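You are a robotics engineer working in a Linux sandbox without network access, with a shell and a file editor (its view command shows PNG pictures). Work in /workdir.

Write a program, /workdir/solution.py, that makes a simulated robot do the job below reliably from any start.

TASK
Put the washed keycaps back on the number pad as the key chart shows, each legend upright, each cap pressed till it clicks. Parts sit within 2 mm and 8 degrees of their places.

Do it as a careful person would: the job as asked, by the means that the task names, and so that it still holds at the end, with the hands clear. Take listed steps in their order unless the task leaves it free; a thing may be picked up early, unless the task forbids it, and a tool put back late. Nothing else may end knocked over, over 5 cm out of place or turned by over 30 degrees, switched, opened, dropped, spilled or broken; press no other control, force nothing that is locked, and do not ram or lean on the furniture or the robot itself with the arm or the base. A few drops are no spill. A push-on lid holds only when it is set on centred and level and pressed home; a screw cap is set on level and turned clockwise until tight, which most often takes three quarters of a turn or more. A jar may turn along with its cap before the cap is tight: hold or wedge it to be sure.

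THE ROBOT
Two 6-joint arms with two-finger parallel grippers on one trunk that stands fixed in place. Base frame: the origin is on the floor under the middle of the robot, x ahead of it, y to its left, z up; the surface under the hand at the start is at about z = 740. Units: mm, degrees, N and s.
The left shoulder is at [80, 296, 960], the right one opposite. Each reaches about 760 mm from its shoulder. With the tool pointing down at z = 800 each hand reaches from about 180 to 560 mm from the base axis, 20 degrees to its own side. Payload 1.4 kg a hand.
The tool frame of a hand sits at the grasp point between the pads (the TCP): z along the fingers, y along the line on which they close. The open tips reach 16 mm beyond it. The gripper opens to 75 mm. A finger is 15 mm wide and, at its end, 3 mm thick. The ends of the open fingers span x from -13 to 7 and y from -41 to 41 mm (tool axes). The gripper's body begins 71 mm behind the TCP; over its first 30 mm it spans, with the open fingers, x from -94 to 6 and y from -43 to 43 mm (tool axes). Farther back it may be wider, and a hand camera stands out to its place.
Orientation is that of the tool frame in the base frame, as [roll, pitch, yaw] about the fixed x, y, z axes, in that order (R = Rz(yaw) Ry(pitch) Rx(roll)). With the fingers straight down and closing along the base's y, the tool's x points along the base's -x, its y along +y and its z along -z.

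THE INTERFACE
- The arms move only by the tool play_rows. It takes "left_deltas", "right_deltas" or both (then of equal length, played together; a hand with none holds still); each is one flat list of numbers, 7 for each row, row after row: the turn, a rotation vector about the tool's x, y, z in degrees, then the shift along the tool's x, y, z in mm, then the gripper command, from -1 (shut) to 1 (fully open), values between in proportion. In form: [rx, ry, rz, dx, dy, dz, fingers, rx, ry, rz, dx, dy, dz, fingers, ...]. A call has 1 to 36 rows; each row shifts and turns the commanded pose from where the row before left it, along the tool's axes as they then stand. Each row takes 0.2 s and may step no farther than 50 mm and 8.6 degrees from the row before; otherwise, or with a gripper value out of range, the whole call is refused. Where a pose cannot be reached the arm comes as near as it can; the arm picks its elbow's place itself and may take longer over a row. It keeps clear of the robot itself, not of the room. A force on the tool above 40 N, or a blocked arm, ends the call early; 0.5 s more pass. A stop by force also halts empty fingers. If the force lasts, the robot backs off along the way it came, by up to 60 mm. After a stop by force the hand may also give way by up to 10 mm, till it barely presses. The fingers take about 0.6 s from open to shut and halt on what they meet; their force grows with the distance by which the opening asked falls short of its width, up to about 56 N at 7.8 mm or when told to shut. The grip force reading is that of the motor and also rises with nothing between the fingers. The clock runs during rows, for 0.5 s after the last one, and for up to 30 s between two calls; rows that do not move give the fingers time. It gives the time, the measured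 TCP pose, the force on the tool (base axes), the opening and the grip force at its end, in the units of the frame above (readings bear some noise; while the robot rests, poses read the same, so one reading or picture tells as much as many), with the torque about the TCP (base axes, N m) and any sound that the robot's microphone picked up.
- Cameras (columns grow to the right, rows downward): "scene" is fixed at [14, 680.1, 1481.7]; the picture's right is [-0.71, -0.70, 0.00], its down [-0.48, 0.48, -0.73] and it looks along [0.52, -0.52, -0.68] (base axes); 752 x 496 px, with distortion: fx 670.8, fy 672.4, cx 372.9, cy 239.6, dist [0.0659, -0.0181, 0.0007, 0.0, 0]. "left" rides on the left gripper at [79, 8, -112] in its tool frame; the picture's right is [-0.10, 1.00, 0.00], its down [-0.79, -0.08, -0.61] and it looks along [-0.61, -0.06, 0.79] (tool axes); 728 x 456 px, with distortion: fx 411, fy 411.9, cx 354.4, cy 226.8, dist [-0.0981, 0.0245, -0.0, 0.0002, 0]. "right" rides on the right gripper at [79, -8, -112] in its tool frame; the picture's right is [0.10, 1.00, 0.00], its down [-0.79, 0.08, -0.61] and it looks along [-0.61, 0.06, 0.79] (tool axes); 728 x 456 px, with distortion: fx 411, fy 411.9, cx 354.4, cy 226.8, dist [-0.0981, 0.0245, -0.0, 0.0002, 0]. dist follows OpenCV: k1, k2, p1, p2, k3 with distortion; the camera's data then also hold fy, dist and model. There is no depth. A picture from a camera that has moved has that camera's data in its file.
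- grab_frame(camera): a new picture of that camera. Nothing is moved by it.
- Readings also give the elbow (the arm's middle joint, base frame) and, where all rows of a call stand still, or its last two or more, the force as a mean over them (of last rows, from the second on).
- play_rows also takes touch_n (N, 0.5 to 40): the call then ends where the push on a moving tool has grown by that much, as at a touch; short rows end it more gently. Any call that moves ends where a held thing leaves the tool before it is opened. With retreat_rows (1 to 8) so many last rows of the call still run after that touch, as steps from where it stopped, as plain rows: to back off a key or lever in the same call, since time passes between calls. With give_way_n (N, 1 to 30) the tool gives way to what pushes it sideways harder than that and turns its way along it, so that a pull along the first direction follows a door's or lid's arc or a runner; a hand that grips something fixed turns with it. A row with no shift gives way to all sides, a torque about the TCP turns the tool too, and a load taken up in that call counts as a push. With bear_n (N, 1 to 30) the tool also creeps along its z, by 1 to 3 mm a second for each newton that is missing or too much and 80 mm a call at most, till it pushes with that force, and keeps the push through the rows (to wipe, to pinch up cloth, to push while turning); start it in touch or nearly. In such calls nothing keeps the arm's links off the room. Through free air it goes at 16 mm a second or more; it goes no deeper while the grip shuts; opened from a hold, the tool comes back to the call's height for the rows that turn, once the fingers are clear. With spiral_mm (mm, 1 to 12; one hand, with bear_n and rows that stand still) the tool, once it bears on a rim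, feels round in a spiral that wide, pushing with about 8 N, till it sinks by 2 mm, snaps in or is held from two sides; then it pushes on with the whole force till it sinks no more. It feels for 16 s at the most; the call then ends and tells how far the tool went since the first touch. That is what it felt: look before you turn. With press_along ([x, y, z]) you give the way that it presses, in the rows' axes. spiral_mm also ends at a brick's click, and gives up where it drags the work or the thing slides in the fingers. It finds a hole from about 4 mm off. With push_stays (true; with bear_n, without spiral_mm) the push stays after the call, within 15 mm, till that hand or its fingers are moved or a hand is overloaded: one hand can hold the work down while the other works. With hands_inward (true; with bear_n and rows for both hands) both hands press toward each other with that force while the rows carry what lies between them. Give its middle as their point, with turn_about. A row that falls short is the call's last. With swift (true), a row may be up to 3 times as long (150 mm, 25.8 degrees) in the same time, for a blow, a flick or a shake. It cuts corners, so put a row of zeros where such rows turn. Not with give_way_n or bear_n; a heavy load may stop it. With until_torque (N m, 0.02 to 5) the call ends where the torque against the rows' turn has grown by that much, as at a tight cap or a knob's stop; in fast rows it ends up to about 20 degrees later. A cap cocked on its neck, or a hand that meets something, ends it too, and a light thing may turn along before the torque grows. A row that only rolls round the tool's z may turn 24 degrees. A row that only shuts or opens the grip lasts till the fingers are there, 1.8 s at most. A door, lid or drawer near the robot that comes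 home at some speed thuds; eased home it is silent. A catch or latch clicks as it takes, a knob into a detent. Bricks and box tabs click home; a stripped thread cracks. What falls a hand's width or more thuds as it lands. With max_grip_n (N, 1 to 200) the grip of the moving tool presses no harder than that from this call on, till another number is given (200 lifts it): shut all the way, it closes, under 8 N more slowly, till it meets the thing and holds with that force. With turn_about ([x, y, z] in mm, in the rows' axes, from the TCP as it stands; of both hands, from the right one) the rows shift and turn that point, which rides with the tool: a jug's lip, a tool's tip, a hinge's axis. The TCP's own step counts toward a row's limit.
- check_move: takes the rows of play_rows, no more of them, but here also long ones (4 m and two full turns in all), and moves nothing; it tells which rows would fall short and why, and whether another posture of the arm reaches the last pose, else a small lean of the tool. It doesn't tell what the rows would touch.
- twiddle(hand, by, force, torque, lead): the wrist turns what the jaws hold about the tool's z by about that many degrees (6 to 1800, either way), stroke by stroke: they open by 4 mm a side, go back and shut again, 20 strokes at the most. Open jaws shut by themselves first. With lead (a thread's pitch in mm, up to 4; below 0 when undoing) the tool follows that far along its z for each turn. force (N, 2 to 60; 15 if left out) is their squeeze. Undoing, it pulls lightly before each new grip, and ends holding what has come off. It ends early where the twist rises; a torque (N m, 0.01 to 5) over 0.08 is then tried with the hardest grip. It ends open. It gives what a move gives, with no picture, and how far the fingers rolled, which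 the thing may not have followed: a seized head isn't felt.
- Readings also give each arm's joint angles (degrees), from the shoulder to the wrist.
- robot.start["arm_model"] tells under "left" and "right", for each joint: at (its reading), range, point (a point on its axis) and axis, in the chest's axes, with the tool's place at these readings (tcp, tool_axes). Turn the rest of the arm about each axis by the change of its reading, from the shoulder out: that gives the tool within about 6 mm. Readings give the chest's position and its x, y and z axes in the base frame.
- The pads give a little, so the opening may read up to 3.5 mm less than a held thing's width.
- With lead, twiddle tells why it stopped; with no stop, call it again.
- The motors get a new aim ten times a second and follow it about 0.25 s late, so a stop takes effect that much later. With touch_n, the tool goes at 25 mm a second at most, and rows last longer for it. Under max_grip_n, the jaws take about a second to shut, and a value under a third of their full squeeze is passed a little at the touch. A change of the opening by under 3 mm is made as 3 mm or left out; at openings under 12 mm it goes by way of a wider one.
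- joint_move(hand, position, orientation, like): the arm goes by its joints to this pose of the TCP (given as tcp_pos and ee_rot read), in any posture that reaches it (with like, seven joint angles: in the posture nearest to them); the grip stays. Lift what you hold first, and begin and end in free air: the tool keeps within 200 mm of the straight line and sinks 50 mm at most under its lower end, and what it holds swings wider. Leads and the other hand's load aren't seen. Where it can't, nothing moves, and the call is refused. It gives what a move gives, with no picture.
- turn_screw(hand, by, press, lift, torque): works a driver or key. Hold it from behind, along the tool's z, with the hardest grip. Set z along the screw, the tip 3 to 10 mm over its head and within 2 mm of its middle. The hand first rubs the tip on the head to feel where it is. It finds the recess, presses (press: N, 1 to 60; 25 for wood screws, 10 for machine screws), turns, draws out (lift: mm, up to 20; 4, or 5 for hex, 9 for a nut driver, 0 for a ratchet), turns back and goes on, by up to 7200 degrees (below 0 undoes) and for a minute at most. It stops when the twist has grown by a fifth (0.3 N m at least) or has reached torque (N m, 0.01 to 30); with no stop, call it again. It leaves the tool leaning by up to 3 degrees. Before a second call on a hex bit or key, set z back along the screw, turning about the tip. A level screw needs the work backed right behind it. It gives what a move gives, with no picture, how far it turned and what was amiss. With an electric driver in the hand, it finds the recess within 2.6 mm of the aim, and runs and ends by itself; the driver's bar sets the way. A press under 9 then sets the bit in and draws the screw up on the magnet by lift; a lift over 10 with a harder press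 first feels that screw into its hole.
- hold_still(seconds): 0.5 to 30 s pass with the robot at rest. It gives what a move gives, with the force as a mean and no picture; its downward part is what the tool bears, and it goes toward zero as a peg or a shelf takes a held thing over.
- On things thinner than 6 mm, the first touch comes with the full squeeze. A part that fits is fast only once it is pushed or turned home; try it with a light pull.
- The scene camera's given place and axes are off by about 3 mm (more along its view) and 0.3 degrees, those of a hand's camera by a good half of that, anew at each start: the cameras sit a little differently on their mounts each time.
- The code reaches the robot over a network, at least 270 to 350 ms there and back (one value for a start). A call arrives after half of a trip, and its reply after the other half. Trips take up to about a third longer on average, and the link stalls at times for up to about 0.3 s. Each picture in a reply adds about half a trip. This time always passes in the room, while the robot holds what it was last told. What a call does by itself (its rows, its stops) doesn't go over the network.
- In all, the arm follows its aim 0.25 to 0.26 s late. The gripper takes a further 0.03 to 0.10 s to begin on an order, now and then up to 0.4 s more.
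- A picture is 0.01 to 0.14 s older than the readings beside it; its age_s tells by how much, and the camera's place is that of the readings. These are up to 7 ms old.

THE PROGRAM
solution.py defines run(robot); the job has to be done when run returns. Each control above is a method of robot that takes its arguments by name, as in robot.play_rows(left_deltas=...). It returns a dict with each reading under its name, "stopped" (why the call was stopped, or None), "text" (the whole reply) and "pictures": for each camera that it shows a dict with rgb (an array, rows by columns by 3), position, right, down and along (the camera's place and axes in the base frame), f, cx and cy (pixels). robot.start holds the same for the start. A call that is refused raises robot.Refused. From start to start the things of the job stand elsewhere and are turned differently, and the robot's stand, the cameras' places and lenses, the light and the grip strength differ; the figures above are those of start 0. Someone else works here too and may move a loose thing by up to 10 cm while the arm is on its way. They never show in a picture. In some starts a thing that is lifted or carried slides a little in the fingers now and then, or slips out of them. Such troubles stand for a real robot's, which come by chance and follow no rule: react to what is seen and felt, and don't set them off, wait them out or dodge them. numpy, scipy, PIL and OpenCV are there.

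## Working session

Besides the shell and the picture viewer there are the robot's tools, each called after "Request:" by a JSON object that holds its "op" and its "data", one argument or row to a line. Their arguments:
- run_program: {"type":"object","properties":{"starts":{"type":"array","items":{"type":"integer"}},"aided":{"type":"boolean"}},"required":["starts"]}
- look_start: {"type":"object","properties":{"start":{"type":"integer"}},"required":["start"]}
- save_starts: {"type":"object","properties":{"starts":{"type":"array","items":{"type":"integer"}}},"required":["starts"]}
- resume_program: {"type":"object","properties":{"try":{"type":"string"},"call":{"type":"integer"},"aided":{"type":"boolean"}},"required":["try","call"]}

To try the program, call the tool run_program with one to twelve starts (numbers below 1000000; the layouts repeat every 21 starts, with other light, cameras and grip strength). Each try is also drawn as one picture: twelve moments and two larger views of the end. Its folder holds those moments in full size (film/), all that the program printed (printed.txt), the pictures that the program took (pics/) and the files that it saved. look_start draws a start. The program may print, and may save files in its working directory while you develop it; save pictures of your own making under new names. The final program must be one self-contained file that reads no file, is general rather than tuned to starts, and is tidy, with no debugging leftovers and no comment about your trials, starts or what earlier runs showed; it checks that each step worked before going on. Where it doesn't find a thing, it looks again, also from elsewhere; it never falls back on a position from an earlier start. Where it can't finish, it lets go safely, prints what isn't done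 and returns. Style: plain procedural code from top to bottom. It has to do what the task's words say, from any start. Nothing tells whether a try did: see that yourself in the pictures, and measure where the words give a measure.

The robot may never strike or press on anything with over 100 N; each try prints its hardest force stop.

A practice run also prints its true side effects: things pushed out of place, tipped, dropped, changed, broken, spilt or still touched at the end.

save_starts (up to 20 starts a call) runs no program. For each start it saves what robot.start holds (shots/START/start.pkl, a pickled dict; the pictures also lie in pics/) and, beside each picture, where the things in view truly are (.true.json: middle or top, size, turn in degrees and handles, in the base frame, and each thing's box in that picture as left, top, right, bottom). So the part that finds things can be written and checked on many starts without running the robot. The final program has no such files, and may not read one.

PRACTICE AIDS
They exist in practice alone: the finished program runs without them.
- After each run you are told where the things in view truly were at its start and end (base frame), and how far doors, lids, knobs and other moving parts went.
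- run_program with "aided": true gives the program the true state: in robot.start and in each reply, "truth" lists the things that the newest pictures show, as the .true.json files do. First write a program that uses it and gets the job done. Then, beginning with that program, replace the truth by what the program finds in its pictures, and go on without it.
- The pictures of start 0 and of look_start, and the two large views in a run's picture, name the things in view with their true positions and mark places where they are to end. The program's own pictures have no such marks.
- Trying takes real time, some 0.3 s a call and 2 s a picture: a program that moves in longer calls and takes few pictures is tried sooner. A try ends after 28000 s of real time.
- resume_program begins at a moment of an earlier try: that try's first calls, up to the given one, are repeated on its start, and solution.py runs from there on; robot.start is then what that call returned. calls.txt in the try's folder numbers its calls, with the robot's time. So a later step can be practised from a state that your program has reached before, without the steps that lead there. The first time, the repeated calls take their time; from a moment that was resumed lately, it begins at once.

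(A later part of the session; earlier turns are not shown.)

View /workdir/dev/v.png

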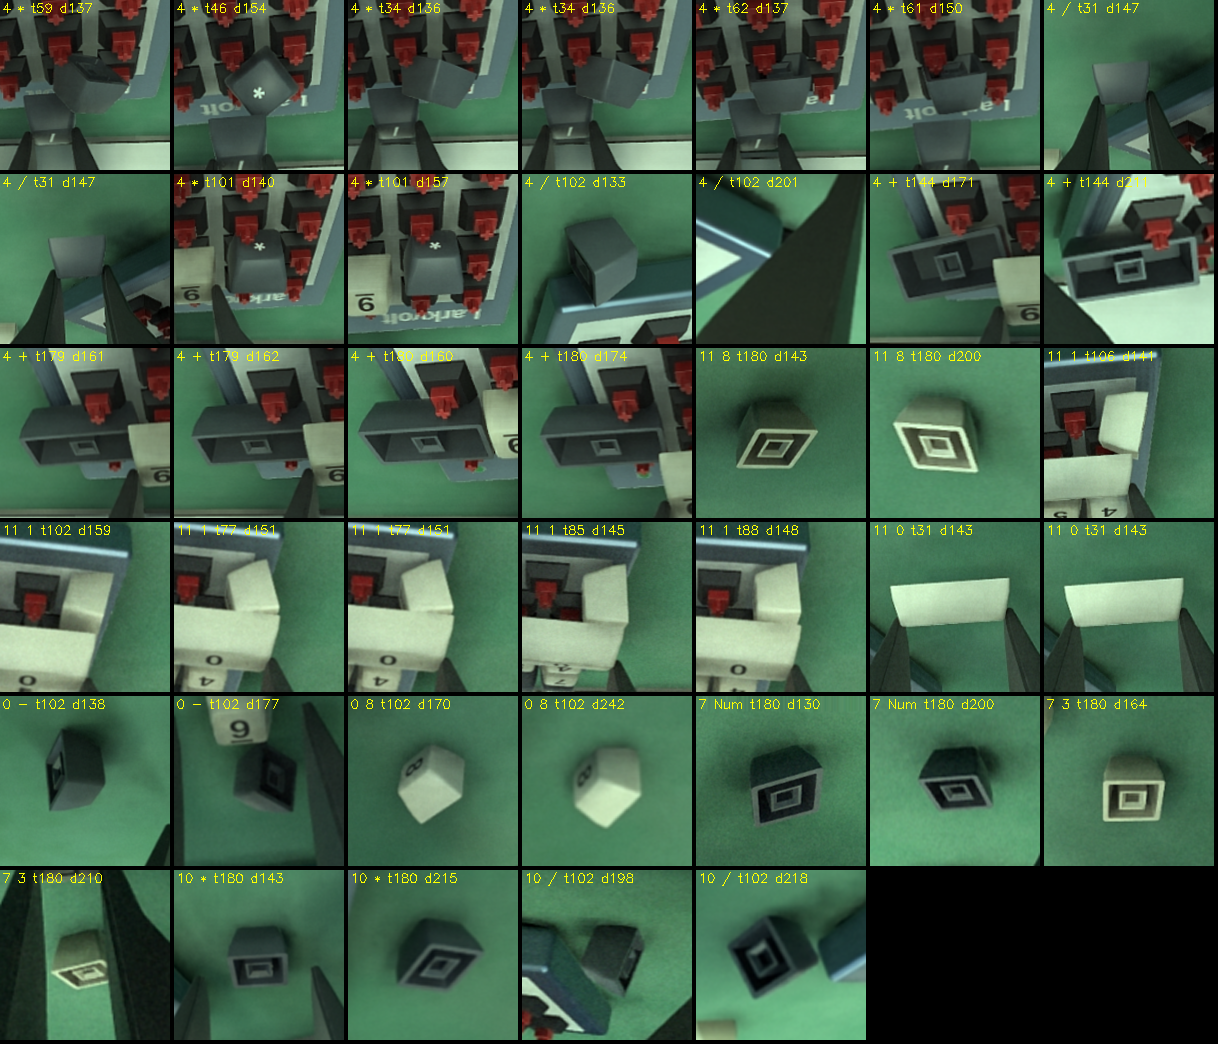

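```bash
cd /workdir && wc -l src/*.py && cat src/a_geom.py src/b_edges.py
```

```text
  142 src/a_geom.py
  202 src/b_edges.py
  244 src/c_motion.py
  146 src/d_see.py
   80 src/e_legend.py
  193 src/f_world.py
  182 src/g_plan.py
  320 src/h_act.py
   67 src/z_dev.py
 1576 total
"""Put the keycaps back on the number pad, guided by the hand cameras.

Units are mm and degrees. Poses are 4 x 4 matrices. A cap's frame sits in the middle
of its underside, x towards the top of its legend; the pad's frame sits on the table
under the middle of the keys, x towards the maker's name.
"""
from types import SimpleNamespace

import cv2
import numpy as np
from numpy.linalg import inv, norm
from scipy.ndimage import gaussian_filter1d, maximum_filter1d
from scipy.optimize import linear_sum_assignment

TABLE_Z = 740.0
PITCH = 19.05
PLATE_Z = 16.0
STEM_TOP = 28.3
SEAT_Z = 24.0
CAP_HEIGHT = 12.3

# The key chart: row (towards the back) and column (towards the left), in key pitches.
CHART = {"Num": (2, 1.5), "/": (2, 0.5), "*": (2, -0.5), "-": (2, -1.5),
         "7": (1, 1.5), "8": (1, 0.5), "9": (1, -0.5), "+": (0.5, -1.5),
         "4": (0, 1.5), "5": (0, 0.5), "6": (0, -0.5),
         "1": (-1, 1.5), "2": (-1, 0.5), "3": (-1, -0.5), "Enter": (-1.5, -1.5),
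         "0": (-2, 1), ".": (-2, -0.5)}

MAT, CASE, PLATE, BLACK, RED, LIGHT, DARK, ORANGE, FINGER = range(9)
COLOURS = np.array([(62, 108, 78), (60, 74, 92), (130, 138, 132), (22, 26, 28), (125, 35, 35),
                    (128, 143, 114), (56, 70, 66), (160, 85, 25), (38, 42, 40)], float)

HANDS = ("left", "right")
JOINTS = [0, 1, 3, 4, 5, 6]
FRICTION = np.array([0.46, 1.4, 0.5, 0.7, 0.64, 0.6])
STIFFNESS = np.array([1.4, 1.4, 1.4, 0.2, 0.2, 0.2])
SHOULDER_OUT, UPPER_ARM, FOREARM, WRIST_LINK, WRIST, STRAIGHT_ELBOW = 20, 264, 252.2, 74, (-44, 0, -166.25), 13.76
MOUNT = {"left": (-28.46, -31.36, 91.76, 79, 8, -112), "right": (-30.59, -27.72, 81.1, 79, -8, -112)}

S = SimpleNamespace()


# ---------------------------------------------------------------- poses

def turn(vector):
    return cv2.Rodrigues(np.radians(np.asarray(vector, float)))[0]


def turn_vector(R):
    sine = np.array([R[2, 1] - R[1, 2], R[0, 2] - R[2, 0], R[1, 0] - R[0, 1]]) / 2
    size, cosine = norm(sine), (np.trace(R) - 1) / 2
    if cosine < -0.99:
        return np.degrees(cv2.Rodrigues(np.ascontiguousarray(R))[0].ravel())
    return np.degrees(sine * (np.arctan2(size, cosine) / size if size > 1e-9 else 1))


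def frame(R, position):
    T = np.eye(4)
    T[:3, :3], T[:3, 3] = R, position
    return T


def pose(six):
    return frame(turn(six[:3]), six[3:])


def six(T):
    return np.r_[turn_vector(T[:3, :3]), T[:3, 3]]


def shift(x, y, z):
    return frame(np.eye(3), (x, y, z))


def flat(x, y, yaw, z=TABLE_Z):
    return pose((0, 0, yaw, x, y, z))


def yaw_of(T):
    return np.degrees(np.arctan2(T[1, 0], T[0, 0]))


def wrap(angle, period=360):
    return (angle + period / 2) % period - period / 2


def apply(T, points):
    return np.asarray(points, float) @ T[:3, :3].T + T[:3, 3]


def difference(A, B):
    """The turn and the shift, in the outer frame, that take pose B to pose A."""
    return np.r_[turn_vector(A[:3, :3] @ B[:3, :3].T), A[:3, 3] - B[:3, 3]]


def moved(T, change):
    return frame(turn(change[:3]) @ T[:3, :3], T[:3, 3] + change[3:])


# ---------------------------------------------------------------- arm kinematics

def forward(hand, q):
    """The tool's pose at joint angles q, and its change for a degree of each joint."""
    model = S.robot.start["arm_model"][hand]
    R, t, points, axes = np.eye(3), np.array(S.robot.start["chest position"]), [], []
    for angle, i in zip(q, JOINTS):
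        axis, point = np.array(model["axis"][i]), np.array(model["point"][i])
        axis /= norm(axis)
        points.append(R @ point + t)
        axes.append(R @ axis)
        step = turn(axis * (angle - model["at"][i]))
        t, R = t + R @ (point - step @ point), R @ step
    u, _, v = np.linalg.svd(R @ np.array(model["tool_axes"]).T)
    T = frame(u @ v, R @ model["tcp"] + t)
    return T, np.c_[axes, np.radians(np.cross(axes, T[:3, 3] - points))].T


def arm_base(hand):
    return np.add(S.robot.start["chest position"], S.robot.start["arm_model"][hand]["point"][0]) * (1, 1, 0)


def inverse(hand, T):
    """Joint angles for a tool pose, elbow up. Beyond its reach the arm points at the pose."""
    mirror = 1 if hand == "left" else -1
    wrist = apply(T, WRIST) - arm_base(hand)
    heading = np.degrees(np.arctan2(wrist[1], wrist[0]))
    M = turn((0, 0, -heading)) @ T[:3, :3] * (-1, 1, -1)
    pitch, side, roll = np.arctan2(M[0, 2], M[2, 2]), -np.arcsin(M[1, 2]), np.arctan2(M[1, 0], M[1, 1])
    out = norm(wrist[:2]) + WRIST_LINK * np.sin(pitch) - SHOULDER_OUT
    up = wrist[2] + WRIST_LINK * np.cos(pitch) - S.robot.start["chest position"][2]
    bend = np.arccos(np.clip((out ** 2 + up ** 2 - UPPER_ARM ** 2 - FOREARM ** 2) / (2 * UPPER_ARM * FOREARM), -1, 1))
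    lean = np.arctan2(out, up) - np.arctan2(FOREARM * np.sin(bend), UPPER_ARM + FOREARM * np.cos(bend))
    lean, bend, pitch, side, roll = np.degrees([lean, bend, pitch, side, roll])
    bend += STRAIGHT_ELBOW
    return np.array([-mirror * heading, lean, bend, 180 + pitch - lean - bend, 90 + mirror * side, mirror * roll])


def read_pose(reply, hand):
    roll, pitch, yaw = reply[hand + "_ee_rot"]
    return frame(turn((0, 0, yaw)) @ turn((0, pitch, 0)) @ turn((roll, 0, 0)), reply[hand + "_tcp_pos"])


# ---------------------------------------------------------------- solid models

EDGES = np.array([(0, 1), (1, 2), (2, 3), (3, 0), (4, 5), (5, 6), (6, 7), (7, 4), (0, 4), (1, 5), (2, 6), (3, 7)])
FACES = np.array([(0, 1, 5), (1, 2, 6), (2, 3, 7), (3, 0, 4), (4, 5, 6), (0, 2, 1)])
TOP_FACE = 4


def block(middle, foot, top, z0, z1):
    """The eight corners of a tapered block with the given half sizes at foot and top."""
    signs = np.array([(1, 1), (-1, 1), (-1, -1), (1, -1)])
    return np.r_[np.c_[signs * foot + middle, [z0] * 4], np.c_[signs * top + middle, [z1] * 4]]


def colour_of(key):
    return ORANGE if key == "Enter" else DARK if key in ("Num", "/", "*", "-", "+") else LIGHT


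def extra_size(key):
    return np.array([key in ("+", "Enter"), key == "0"]) * PITCH / 2


def cap_model(key):
    extra = extra_size(key)
    return block((0, 0), 9 + extra, 6.87 + extra, 0, CAP_HEIGHT)[None], np.array([colour_of(key)])


def seat(key):
    return shift(*np.multiply(CHART[key], PITCH), SEAT_Z)


def pad_model(seated):
    solids = [block((5.27, 0), (62, 46.13), (62, 46.13), 2, PLATE_Z - 0.8),
              block((0, 0), (48.62, 39.05), (48.62, 39.05), PLATE_Z - 0.02, PLATE_Z)]
    colours = [CASE, PLATE]
    for key in CHART:
        at = seat(key)[:2, 3]
        solids.append(block(at, 6.96, 5.32, PLATE_Z, PLATE_Z + 4.67))
        solids.append(block(at, (2.6, 3.35), (2.6, 3.35), PLATE_Z + 4.67, PLATE_Z + 8.04))
        colours += [BLACK, RED]
        if key in seated:
            solids.append(apply(seat(key), cap_model(key)[0][0]))
            colours.append(colour_of(key))
        else:
            solids += [block(at, half, half, PLATE_Z + 8.04, STEM_TOP) for half in ((1.95, 0.55), (0.55, 1.95))]
            colours += [RED, RED]
    return np.array(solids), np.array(colours)


TIP = np.array([6.4, 0, 15.0])


def gripper_model(width):
    """Both fingers and the gripper's body, in the tool frame."""
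    solids = []
    for inner in (-width / 2 - 1e-3, width / 2 + 1e-3):
        rings = [[(front, inner, z), (back, inner, z),
                  (back, inner + np.sign(inner) * thick, z), (front, inner + np.sign(inner) * thick, z)]
                 for front, back, thick, z in ((6.4, -5.3, 2.75, 14.8), (6.2, -25.4, 7.56, -11.3), (7, -42.8, 23.95, -53.2))]
        solids += [rings[1] + rings[0], rings[2] + rings[1]]
    half = (50, 62)
    solids.append(block((-44, 0), half, half, -85, -57))
    return np.array(solids, float), np.full(5, FINGER)


def placed(T, model):
    return apply(T, model[0]), model[1]


def joined(models):
    return np.concatenate([m[0] for m in models]), np.concatenate([m[1] for m in models])


# ---------------------------------------------------------------- fitting models to a picture

def contrast(a, b):
    """The direction of the change of colour from b to a; against the mat, without what shading would give."""
    change, other = COLOURS[a] - COLOURS[b], a + b - MAT
    if MAT in (a, b) and other != FINGER:
        shaded, part = (COLOURS[MAT], 1) if other in (LIGHT, ORANGE) else (COLOURS[other], 0.85)
        change = change - part * shaded * (change @ shaded) / (shaded @ shaded)
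    return change / max(norm(change), 1)


CONTRAST = np.array([[contrast(a, b) for b in range(len(COLOURS))] for a in range(len(COLOURS))])


def project(picture, points):
    x, y = points[..., 0] / points[..., 2], points[..., 1] / points[..., 2]
    k1, k2, p1, p2, k3 = picture["dist"]
    r = x * x + y * y
    return np.stack([picture["f"] * (x * k + 2 * p1 * x * y + p2 * (r + 2 * x * x)) + picture["cx"],
                     picture["fy"] * (y * k + p1 * (r + 2 * y * y) + 2 * p2 * x * y) + picture["cy"]], -1)


def rays(picture, pixels):
    K = np.array([[picture["f"], 0, picture["cx"]], [0, picture["fy"], picture["cy"]], [0, 0, 1]])
    plain = cv2.undistortPoints(np.asarray(pixels, float).reshape(-1, 1, 2), K, np.asarray(picture["dist"], float))
    return np.c_[plain[:, 0], np.ones(len(plain))]


def cast(solids, directions):
    """For each ray from the camera: the depth, solid and face that it meets first."""
    a, b, c = (solids[:, FACES[:, i]] for i in range(3))
    normals = np.cross(b - a, c - a)
    normals *= np.sign((normals * (a - solids.mean(1)[:, None])).sum(2))[..., None]
    offsets = (normals * a).sum(2)
    outline = solids[..., :2] / np.maximum(solids[..., 2:], 1)
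    depth, solid, face = np.full(len(directions), 1e9), np.full(len(directions), -1), np.zeros(len(directions), int)
    x, y = directions[:, 0], directions[:, 1]
    for i, (low, high) in enumerate(zip(outline.min(1), outline.max(1))):
        k = np.nonzero((x >= low[0]) & (x <= high[0]) & (y >= low[1]) & (y <= high[1]))[0]
        slope = directions[k] @ normals[i].T
        t = offsets[i] / np.where(abs(slope) < 1e-9, 1e-9, slope)
        entry = np.where(slope < 0, t, 0)
        first = entry.max(1)
        hit = (first < np.where(slope >= 0, t, 1e9).min(1)) & (first < depth[k])
        depth[k[hit]], solid[k[hit]], face[k[hit]] = first[hit], i, entry.argmax(1)[hit]
    return depth, solid, face


def edge_points(picture, scene, count, spacing=3.0):
    """Points on the visible edges of the scene's first solids, their normals, and the change of colour across."""
    solids, colours = scene
    starts, ends = (solids[:count, EDGES[:, i]].reshape(-1, 3) for i in range(2))
    across = ends / ends[:, 2:] - starts / starts[:, 2:]
    length = norm(across, axis=1) * picture["f"] * (np.minimum(starts[:, 2], ends[:, 2]) > 20)
    n = np.clip((length - 2) // spacing, 0, 150).astype(int)
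    edge = np.repeat(np.arange(len(n)), n)
    part = (np.arange(len(edge)) - np.repeat(np.cumsum(n) - n, n) + 1) / (n[edge] + 1)
    points = starts[edge] + (ends - starts)[edge] * part[:, None]
    normals = across[edge][:, [1, 0, 2]] * (-1, 1, 0) / norm(across[edge], axis=1)[:, None]
    directions, pixels = points / points[:, 2:], project(picture, points)
    inside = ((pixels > 4) & (pixels < np.array(picture["rgb"].shape[1::-1]) - 5) & (abs(directions[:, :2]) < 1.2)).all(1)
    points, normals, directions = points[inside], normals[inside], directions[inside]
    probes = [directions + normals * offset / picture["f"] for offset in (0, 0.3, -0.3, 1.6, -1.6)]
    depth, solid, _ = (a.reshape(5, -1) for a in cast(solids, np.vstack(probes)))
    seen = np.r_[colours, MAT][solid]
    good = (depth[0] > points[:, 2] - 0.3) & (seen[1] == seen[3]) & (seen[2] == seen[4]) & (seen[1] != seen[2])
    return points[good], normals[good], CONTRAST[seen[1], seen[2]][good]


def find_edges(picture, points, normals, change, reach):
    """Search across each model edge for the picture's edge: its place, direction and weight."""
    pixels = project(picture, points)
    normals = project(picture, points + normals * 0.01) - pixels
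    normals /= norm(normals, axis=1)[:, None]
    steps = np.arange(-reach - 2, reach + 2.01, 0.25)
    line = (pixels[:, None] + normals[:, None] * steps[:, None]).astype(np.float32)
    values = cv2.remap(picture["rgb"], line[..., 0], line[..., 1], cv2.INTER_CUBIC, borderMode=cv2.BORDER_REPLICATE)
    profile = np.einsum("nsc,nc->ns", values, change)
    slope = gaussian_filter1d(profile, 2.5, axis=1, order=1) * 4
    i, k = np.arange(len(slope)), 8 + (slope * np.exp(-0.5 * (steps / (1.5 * reach)) ** 2))[:, 8:-8].argmax(1)
    for _ in range(2):
        k = k + np.where(slope[i, k + 1] > slope[i, k], 1, np.where(slope[i, k - 1] > slope[i, k], -1, 0))
    before, peak, after = slope[i, k - 1], slope[i, k], slope[i, k + 1]
    offset = steps[k] + np.clip(0.5 * (before - after) / np.minimum(before - 2 * peak + after, -1e-6), -1, 1) / 4
    weight = np.minimum(peak / 10, 1) * ((peak > 2.5) & (peak >= before) & (peak >= after))
    return pixels + normals * offset[:, None], normals, weight


def slid(picture, T, model, others, reach):
    """Slide a model across the picture, by up to so many pixels, to where its edges match best."""
    points, normals, change = edge_points(picture, joined([placed(T, model)] + others), len(model[0]), 5.0)
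    if len(points) < 10:
        return T
    smooth = cv2.GaussianBlur(picture["rgb"], (0, 0), 1.2)
    steps = np.arange(-reach, reach + 0.1, 1.5)
    moves = np.dstack(np.meshgrid(steps, steps)).reshape(-1, 2)
    pixels = project(picture, points)[:, None] + moves
    ahead, behind = (cv2.remap(smooth, (pixels + side * normals[:, None, :2]).astype(np.float32), None,
                               cv2.INTER_LINEAR, borderMode=cv2.BORDER_REPLICATE) for side in (1.5, -1.5))
    match = np.tanh(np.einsum("nsc,nc->ns", ahead - behind, change) / 25).mean(0)
    return shift(*moves[match.argmax()] * points[:, 2].mean() / picture["f"], 0) @ T


def fit(picture, T, model, others, spread, reaches=(6, 4, 2, 2)):
    """Refine a model's pose T in the camera's frame by its edges.

    spread is how far T may be off, about and along the model's own axes. Gives the pose,
    the information that the picture holds on it, and the share and count of matching edges."""
    guess, prior = T, np.diag(1 / np.square(np.array(spread, float)))
    for reach in reaches:
        points, normals, change = edge_points(picture, joined([placed(T, model)] + others), len(model[0]))
        if len(points) < 10:
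            return SimpleNamespace(T=guess, information=np.zeros((6, 6)), share=0.0, count=0, points=0)
        found, normals, strength = find_edges(picture, points, normals, change, reach)
        points = apply(inv(T), points)
        pixels = project(picture, apply(T, points))
        J = np.stack([((project(picture, apply(T @ pose(d / 100), points)) - pixels) * normals).sum(1) * 100
                      for d in np.eye(6)], 1)
        for _ in range(4):
            error = ((found - project(picture, apply(T, points))) * normals).sum(1)
            weight = strength / (1 + (4 * error / reach) ** 2)
            information = J.T @ (J * weight[:, None])
            T = T @ pose(np.linalg.solve(information + prior, J.T @ (weight * error) + prior @ six(inv(T) @ guess)))
    good = (strength > 0) & (abs(error) < 0.8)
    if DEBUG:  #DEV
        picture.setdefault("marks", []).append((found - normals * error[:, None], good))  #DEV
    return SimpleNamespace(T=T, information=information, share=good.mean(), count=int(good.sum()), points=len(good))
```

```bash
cd /workdir && cat src/c_motion.py src/d_see.py
```

```text
# ---------------------------------------------------------------- where the hands truly are

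# Per arm the filter holds: four joint offsets that turn the tool, an offset of its place in the base
# and in the tool frame, five terms that vary with posture, and a local rest that fades as the arm moves.
ARM_SPREAD = np.r_[0.8, 3.5, 3.5, 3.5, [4] * 6, [2] * 5]
LOCAL_SPREAD = np.array([0.35, 0.35, 0.35, 1.5, 1.5, 1.5])
ARM_STATE = {"left": slice(0, 21), "right": slice(21, 42)}
LOCAL_STATE = {"left": slice(15, 21), "right": slice(36, 42)}
PAD_STATE = slice(42, 45)


def error_terms(hand, q):
    """How the filter's state turns and shifts the tool at joint angles q."""
    T, J = forward(hand, q)
    terms = np.zeros((6, 45))
    arm = terms[:, ARM_STATE[hand]]
    arm[:3, :4] = J[:3, [0, 3, 4, 5]]
    arm[3:, 4:15] = np.c_[np.eye(3), T[:3, :3] - S.home[hand][0][:3, :3], (J - S.home[hand][1])[3:, :5]]
    arm[:, 15:] = np.eye(6)
    return terms


def pose_at(hand, q):
    """Where the tool truly stands at the joint readings q."""
    return moved(forward(hand, q)[0], error_terms(hand, q) @ S.state)


def tool_pose(hand):
    return moved(S.read[hand], error_terms(hand, S.joints[hand]) @ S.state)


def camera_pose(hand):
    return tool_pose(hand) @ S.mount[hand]


def joints_for(hand, T):
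    """The joint readings at which the tool truly stands at T."""
    q = inverse(hand, T)
    for _ in range(2):
        q = inverse(hand, moved(T, -error_terms(hand, q) @ S.state))
    return q


def pad_pose():
    return flat(*S.state[PAD_STATE])


def learn(hand, seen, on_pad=False):
    """Update the filter from a fitted thing that lies flat on the table, or from the pad as a landmark."""
    tool = tool_pose(hand)
    found = tool @ S.mount[hand] @ seen.T
    expected = pad_pose() if on_pad else flat(found[0, 3], found[1, 3], yaw_of(found))
    terms = error_terms(hand, S.joints[hand])
    terms[3:] += np.radians(np.cross(terms[:3].T, found[:3, 3] - tool[:3, 3])).T
    terms[[3, 4, 2], PAD_STATE] = -np.eye(3)
    axes = np.kron(np.eye(2), found[:3, :3])
    floor = np.diag(np.square([0.15] * 3 + [0.2] * 3 if on_pad else [2] * 3 + [0.5] * 3))
    noise = axes @ inv(seen.information + 1e-4 * np.eye(6)) @ axes.T * 0.6 + floor
    rows = slice(None) if on_pad else [0, 1, 5]
    terms, noise, error = terms[rows], noise[rows][:, rows], difference(expected, found)[rows]
    if error @ np.linalg.solve(terms @ S.doubt @ terms.T + noise, error) > 35:
        print("      SURPRISE", on_pad, error)  #DEV
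        if not on_pad:
            return
        S.doubt[PAD_STATE, PAD_STATE] += np.diag(np.square([50, 50, 20]))
    gain = S.doubt @ terms.T @ inv(terms @ S.doubt @ terms.T + noise)
    S.state = S.state + gain @ error
    S.doubt = S.doubt - gain @ terms @ S.doubt
    S.doubt = (S.doubt + S.doubt.T) / 2


def take_pose(hand, T, q):
    """Note a new reading of the tool's pose; what was learnt locally fades with the way gone."""
    at, J = forward(hand, q)
    q = q + np.linalg.solve(J, difference(T, at))
    keep, local = np.exp(-(norm(q - S.joints[hand]) + 0.2) / 25), LOCAL_STATE[hand]
    S.state[local] *= keep
    S.doubt[local] *= keep
    S.doubt[:, local] *= keep
    S.doubt[local, local] += np.diag((1 - keep ** 2) * LOCAL_SPREAD ** 2)
    S.read[hand], S.joints[hand] = T, q


def take_reading(reply):
    S.reading = reply
    for hand in HANDS:
        take_pose(hand, read_pose(reply, hand), np.array(reply[hand + "_joint angles"])[JOINTS])


def begin(robot):
    S.robot, S.reading = robot, robot.start
    S.read = {hand: read_pose(robot.start, hand) for hand in HANDS}
    S.joints = {hand: np.array(robot.start[hand + "_joint angles"])[JOINTS] for hand in HANDS}
    S.aim, S.aim_joints = dict(S.read), dict(S.joints)
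    S.opening = {hand: S.reading[hand + "_width"] for hand in HANDS}
    S.mount = {hand: pose(MOUNT[hand]) for hand in HANDS}
    S.calibrated, S.fresh = {hand: 0 for hand in HANDS}, {hand: 0 for hand in HANDS}
    S.seated, S.caps, S.held, S.pad_found = set(), [], None, False
    S.misses = {key: 0 for key in KEYS}
    S.bare, S.parked = np.zeros(MAP.shape[:2], bool), set()
    S.home = {hand: forward(hand, (0, 40, 80, 40, 90, 0)) for hand in HANDS}
    S.state = np.zeros(45)
    S.doubt = np.diag(np.r_[ARM_SPREAD, LOCAL_SPREAD, ARM_SPREAD, LOCAL_SPREAD, 100, 100, 20] ** 2)
    S.unknown, S.views = search_area(), survey_views()


# ---------------------------------------------------------------- moving

LIFTING, WRIST_JOINTS = [1, 3], [3, 4, 5]


def send(hand, aims, **options):
    """Aim the joints at a list of angles, a row each; an entry may also be a new opening. Gives what was heard."""
    S.parked.discard(hand)
    S.fresh[hand] -= 1
    rows = []
    for aim in aims:
        if np.ndim(aim) == 0:
            S.opening[hand], aim = aim, S.aim_joints[hand]
        step = six(inv(S.aim[hand]) @ forward(hand, aim)[0])
        parts = int(max(norm(step[:3]) / 7.5, norm(step[3:]) / 40)) + 1
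        for between in np.linspace(S.aim_joints[hand], aim, parts + 1)[1:]:
            T = forward(hand, between)[0]
            rows.append([*six(inv(S.aim[hand]) @ T), min(S.opening[hand] / 37.5 - 1, 1)])
            S.aim[hand] = T
        S.aim_joints[hand] = aim
    heard = ""
    for first in range(0, len(rows), 36):
        take_reading(S.robot.play_rows(**{hand + "_deltas": np.ravel(rows[first:first + 36]).tolist()}, **options))
        heard += " ".join(line for line in S.reading["text"].splitlines() if line.startswith("heard"))
        if S.reading["stopped"] or "out of reach" in S.reading["text"]:
            S.aim[hand], S.aim_joints[hand], S.fresh[hand] = S.read[hand], S.joints[hand], 0
            break
    trace(hand, len(rows))  #DEV
    return heard


def renew_aim(hand):
    """When the commanded pose is in doubt, send the arm to where it stands, so that it is known exactly."""
    if S.fresh[hand] > 0:
        return
    try:
        reply = S.robot.joint_move(hand=hand, position=S.reading[hand + "_tcp_pos"],
                                   orientation=S.reading[hand + "_ee_rot"])
    except S.robot.Refused:
        print("      RENEW REFUSED")  #DEV
        return
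    S.aim[hand], S.aim_joints[hand], S.fresh[hand] = S.read[hand], S.joints[hand], 40
    take_reading(reply)


def play(hand, path):
    """Lead the joints through a list of angles with their friction made up for, and leave them slack."""
    aims, side = [], np.zeros(6)
    for before, q in zip([S.joints[hand]] + path, path):
        side = np.clip(side + (q - before) / 0.1, -1, 1)
        aims.append(q + side * FRICTION)
    send(hand, aims + aims[-1:] + path[-1:])
    if (abs(S.joints[hand] - path[-1]) > FRICTION + 0.6).any():
        S.fresh[hand] = 0


def grip_pose(tilt, ahead, height):
    """The tool's pose over a point: leaning outwards, the fingers' lowest corners so far ahead and above."""
    R = turn((0, 180 - tilt, 0))
    return frame(R, (ahead, 0, height) - R @ TIP)


def eased(start, end, count):
    return [start + (end - start) * (1 - np.cos(a)) / 2 for a in np.linspace(0, np.pi, count + 1)[1:]]


def tip_error(hand, q, T):
    return difference(T @ shift(*TIP), pose_at(hand, q) @ shift(*TIP))


def solved(hand, q, T, joints, scale=np.diag([0.02, 0.02, 0.2, 1, 1, 1])):
    """The angles that, from q and by these joints alone, bring the fingertips nearest to where they are at T."""
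    q = q.copy()
    for _ in range(3):
        q[joints] += np.linalg.lstsq(scale @ forward(hand, q)[1][:, joints], scale @ tip_error(hand, q, T))[0]
    return q


def raised(hand, q, height):
    return solved(hand, q, shift(0, 0, height) @ pose_at(hand, q), LIFTING)


def rise(hand, height):
    play(hand, [raised(hand, S.joints[hand], height * part) for part in (0.04, 0.1, 0.2, 0.35, 0.6, 1)])


def settle(hand, q, height):
    """Come down on to joint angles q from this height."""
    renew_aim(hand)
    top = raised(hand, q, height)
    short = pose_at(hand, top)[2, 3] - tool_pose(hand)[2, 3]
    start = [raised(hand, S.joints[hand], short)] if short > 0 else []
    play(hand, start + [top + (q - top) * part for part in (0, 0, 0.35, 0.65, 0.87, 1)])
    print("      miss", S.joints[hand] - q)  #DEV


def reach(hand, T, height, tolerance):
    """Bring the fingertips to within a tolerance of a pose: ahead, aside and in height.

    The joints stick and slip, so as few as will do are used: kicks of the wrist, or else a new descent."""
    scale = np.kron(np.eye(2), turn((0, 0, -yaw_of(T)))) / np.r_[3, 3, 2, tolerance][:, None]
    error = lambda q: abs(scale @ tip_error(hand, q, T)).max()
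    kick, step = np.ones(6), np.zeros(6)
    for attempt in range(8):
        q, allowed = S.joints[hand], 1 + 0.06 * attempt
        print("      reach", scale @ tip_error(hand, q, T))  #DEV
        if error(q) < allowed or attempt and S.reading["stopped"]:
            return
        last, step = step, solved(hand, q, T, WRIST_JOINTS, scale) - q
        if error(q + step) < allowed - 0.25 and abs(step[3:5]).max() < 1.2:
            step[abs(step) < 0.08] = 0
            kick = np.where(step * last > 0.5 * last ** 2, kick + 0.15, 1)
            send(hand, [q + step + np.sign(step) * kick * FRICTION] * 3 + [q + step])
        else:
            goal, step = solved(hand, q, T, [1] + WRIST_JOINTS, scale), np.zeros(6)
            settle(hand, goal if error(goal) < 0.75 else joints_for(hand, T), height)


def lower(hand, T, beyond):
    """Go straight down to a pose and aim so far beyond it, so that what is met is pressed lightly."""
    q, end = S.joints[hand], solved(hand, S.joints[hand], T, LIFTING)
    past = raised(hand, end, -beyond)
    path = eased(q, end, 8)[1:-1] + [end + (past - end) * part for part in (0, 0.3, 0.6, 1, 1)]
    return send(hand, [p + np.sign(past - q) * FRICTION for p in path])


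def push(hand, force):
    """Press straight down on what holds the tool up, by aiming each joint as far ahead as its spring needs."""
    give = -np.degrees(forward(hand, S.joints[hand])[1][5]) / 1000 / STIFFNESS
    aim = S.joints[hand] + give * force + FRICTION * (0, 1, 1, 0, 0, 0)
    return send(hand, np.linspace(S.aim_joints[hand], aim, 5)[[1, 2, 3, 4, 4]])


def ease_off(hand):
    """Take the push off the tool, so that it stays where it is when the fingers open."""
    send(hand, [(S.aim_joints[hand] + S.joints[hand]) / 2, S.joints[hand], S.joints[hand]])


# ---------------------------------------------------------------- finding things

def developed(picture):
    """A copy of the picture with its colours balanced on the green mat, and a mask of what is not mat."""
    rgb = picture["rgb"].astype(np.float32)
    smooth = cv2.GaussianBlur(rgb, (0, 0), 1.0)
    logs = np.log(smooth + 3)
    hue = logs[..., 1:2] - logs[..., ::2]
    green = (hue[..., 0] > 0.2) & (hue.sum(2) > 0.5) & (hue[..., 1] > 0.05)
    if not green.any():
        green[:] = True
    mask = (np.median(hue[green], axis=0) - hue > (0.16, 0.2)).any(2).astype(np.uint8)
    for operation in (cv2.MORPH_OPEN, cv2.MORPH_CLOSE):
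        mask = cv2.morphologyEx(mask, operation, np.ones((3, 3), np.uint8))
    gain = COLOURS[MAT] / np.maximum(np.median(smooth[green], axis=0), 1)
    return dict(picture, rgb=rgb * gain.astype(np.float32), things=mask > 0)


def snapshot(hand, tag=""):
    reply = S.robot.grab_frame(camera=hand)
    picture = developed(reply["pictures"][hand])
    keep(hand, picture, reply, tag)  #DEV
    return picture


def own_gripper(hand):
    return placed(inv(S.mount[hand]), gripper_model(S.reading[hand + "_width"]))


def calibrate(hand, picture):
    """Find how the camera truly sits on the hand, from the outline of the open fingers."""
    solids, colours = gripper_model(S.reading[hand + "_width"])
    given = inv(pose(MOUNT[hand]))
    seen = fit(picture, given, (solids[:4], colours[:4]), [placed(given, (solids[4:], colours[4:]))],
               (0.1, 0.1, 0.1, 4, 4, 4), (12, 8, 5, 3, 2, 2))
    if seen.count > S.calibrated[hand]:
        S.mount[hand], S.calibrated[hand] = inv(seen.T), seen.count
    return seen


def outline_mask(picture, solids, margin=0):
    mask = np.zeros(picture["rgb"].shape[:2], np.uint8)
    for solid in solids:
        line = solid[EDGES[:, 0]] + (solid[EDGES[:, 1]] - solid[EDGES[:, 0]]) * np.linspace(0, 1, 5)[:, None, None]
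        line = line[line[..., 2] > 5]
        line = line[(abs(line[:, :2]) < 1.6 * line[:, 2:]).all(1)]
        if len(line) > 2:
            hull = cv2.convexHull((project(picture, line) * 16).round().astype(np.int32))
            cv2.fillConvexPoly(mask, hull, 1, shift=4)
    return cv2.dilate(mask, np.ones((2 * margin + 1,) * 2, np.uint8)) > 0


def on_plane(picture, camera, pixel, z):
    direction = camera[:3, :3] @ rays(picture, pixel)[0]
    return camera[:3, 3] + direction * (z - camera[2, 3]) / min(direction[2], -0.05)


def sampled(picture, image, points):
    """The image at points given in the camera's frame; zero where they are out of view."""
    ahead = (abs(points[..., :2]) < 1.3 * points[..., 2:]).all(-1)
    pixels = np.where(ahead[..., None], project(picture, np.where(ahead[..., None], points, 1)), -9)
    return cv2.remap(np.asarray(image, np.float32), pixels.astype(np.float32), None, cv2.INTER_LINEAR)


def search_pad(hand, picture, front):
    """Look for the pad anywhere in the picture, by comparing its drawn likeness with a view from above."""
    camera, model = camera_pose(hand), pad_model(S.seated)
    step, level = 1.5, TABLE_Z + 20
    x, y = np.meshgrid(np.arange(250, 800, step), np.arange(-250, 450, step), indexing="ij")
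    points = apply(inv(camera), np.dstack([x, y, np.full_like(x, level)]))
    known = sampled(picture, ~outline_mask(picture, joined(front)[0], 5), points)[..., None] > 0.99
    view = (sampled(picture, picture["rgb"] / COLOURS[MAT], points) - 1) * known
    view = cv2.GaussianBlur(np.clip(view, -1, 1.2), (0, 0), 1.2)
    near = np.dstack([*np.meshgrid(*[np.arange(-60, 61) * step] * 2, indexing="ij"), np.zeros((121, 121))])
    guesses = []
    for yaw in range(-30, 31, 6):
        place = np.array([520, 100, level])
        for _ in range(2):
            directions = apply(inv(camera), place + near).reshape(-1, 3)
            solids = placed(inv(camera) @ flat(*place[:2], yaw), model)[0]
            hit = cast(solids, directions / np.maximum(directions[:, 2:], 1))[1]
            likeness = (COLOURS[np.r_[model[1], MAT][hit]] / COLOURS[MAT] - 1).reshape(121, 121, 3)
            likeness = cv2.GaussianBlur(likeness.astype(np.float32), (0, 0), 1.2)
            match = cv2.matchTemplate(view, likeness, cv2.TM_CCORR_NORMED)
            i, j = np.unravel_index(np.nan_to_num(match).argmax(), match.shape)
            place = np.array([x[i + 60, 0], y[0, j + 60], level])
        guesses.append((match[i, j], flat(*place[:2], yaw)))
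    guesses.sort(key=lambda guess: -guess[0])
    fits = [fit(picture, inv(camera) @ T, model, front, (6, 6, 6, 15, 15, 15), (8, 6, 4, 3, 2, 2))
            for _, T in guesses[:3]]
    return max(fits, key=lambda seen: seen.share * seen.count)


def farther(T, distance):
    return shift(*T[:3, 3] * distance / norm(T[:3, 3])) @ T


def fit_cap(picture, T, kind, others, spread):
    """Fit a cap by its edges. Pale caps look a little larger, and so nearer, than they are; dark ones smaller."""
    nearer = {LIGHT: 1.15, DARK: -1.2, ORANGE: 0}[colour_of(kind)]
    seen = fit(picture, farther(T, -nearer), cap_model(kind), others, spread, (4, 3, 2, 2))
    seen.T, seen.kind = farther(seen.T, nearer), kind
    return seen


def fit_patch(picture, camera, patch, hidden, front):
    """Fit a cap to a patch of the picture that is of about a cap's size."""
    middle = np.argwhere(patch).mean(0)[::-1]
    place = on_plane(picture, camera, middle, TABLE_Z + 6)
    red, _, blue = np.median(picture["rgb"][patch], axis=0)
    kinds = ["Enter"] if blue < 0.58 * red else ["1", "0"] if blue < 1.06 * red else ["-", "+"]
    tries, size = [], patch.sum()
    for kind in kinds:
        for yaw in range(0, 180 if extra_size(kind).any() else 90, 10):
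            T = flat(*place[:2], yaw)
            hull = cv2.convexHull(project(picture, apply(inv(camera) @ T, cap_model(kind)[0][0])).astype(np.float32))
            moments = cv2.moments(hull)
            centre = np.array([moments["m10"], moments["m01"]]) / moments["m00"]
            T[:2, 3] += (place - on_plane(picture, camera, centre, TABLE_Z + 6))[:2]
            drawn = np.zeros(patch.shape, np.uint8)
            cv2.fillConvexPoly(drawn, ((hull + middle - centre) * 16).astype(np.int32), 1, shift=4)
            both = drawn[patch].sum()
            tries.append((both / (size + drawn[~hidden].sum() - both), kind, T))
    overlap, kind, T = max(tries, key=lambda t: t[0])
    seen = fit_cap(picture, inv(camera) @ T, kind, front, (1.5, 1.5, 10, 5, 5, 5))
    seen.overlap = overlap
    return seen


def find_caps(hand, picture, front):
    """Fit a cap to each cap-sized patch on the mat; front lists the models of what else is in view."""
    camera, hidden = camera_pose(hand), outline_mask(picture, joined(front)[0], 4)
    rim = np.pad(hidden[3:-3, 3:-3], 3, constant_values=True)
    rim = cv2.dilate(rim.astype(np.uint8), np.ones((3, 3), np.uint8)) > 0
    count, labels, stats, middles = cv2.connectedComponentsWithStats((picture["things"] & ~hidden).astype(np.uint8))
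    found = []
    for i in range(1, count):
        distance = apply(inv(camera), on_plane(picture, camera, middles[i], TABLE_Z + 6))[2]
        if 150 < stats[i, 4] * (distance / picture["f"]) ** 2 < 1500 and distance < 450:
            seen = fit_patch(picture, camera, labels == i, hidden, front)
            seen.whole = not rim[labels == i].any() and seen.overlap > 0.7 and seen.share > 0.5
            if seen.overlap > 0.6 and seen.share > 0.5:
                found.append(seen)
    return found
```

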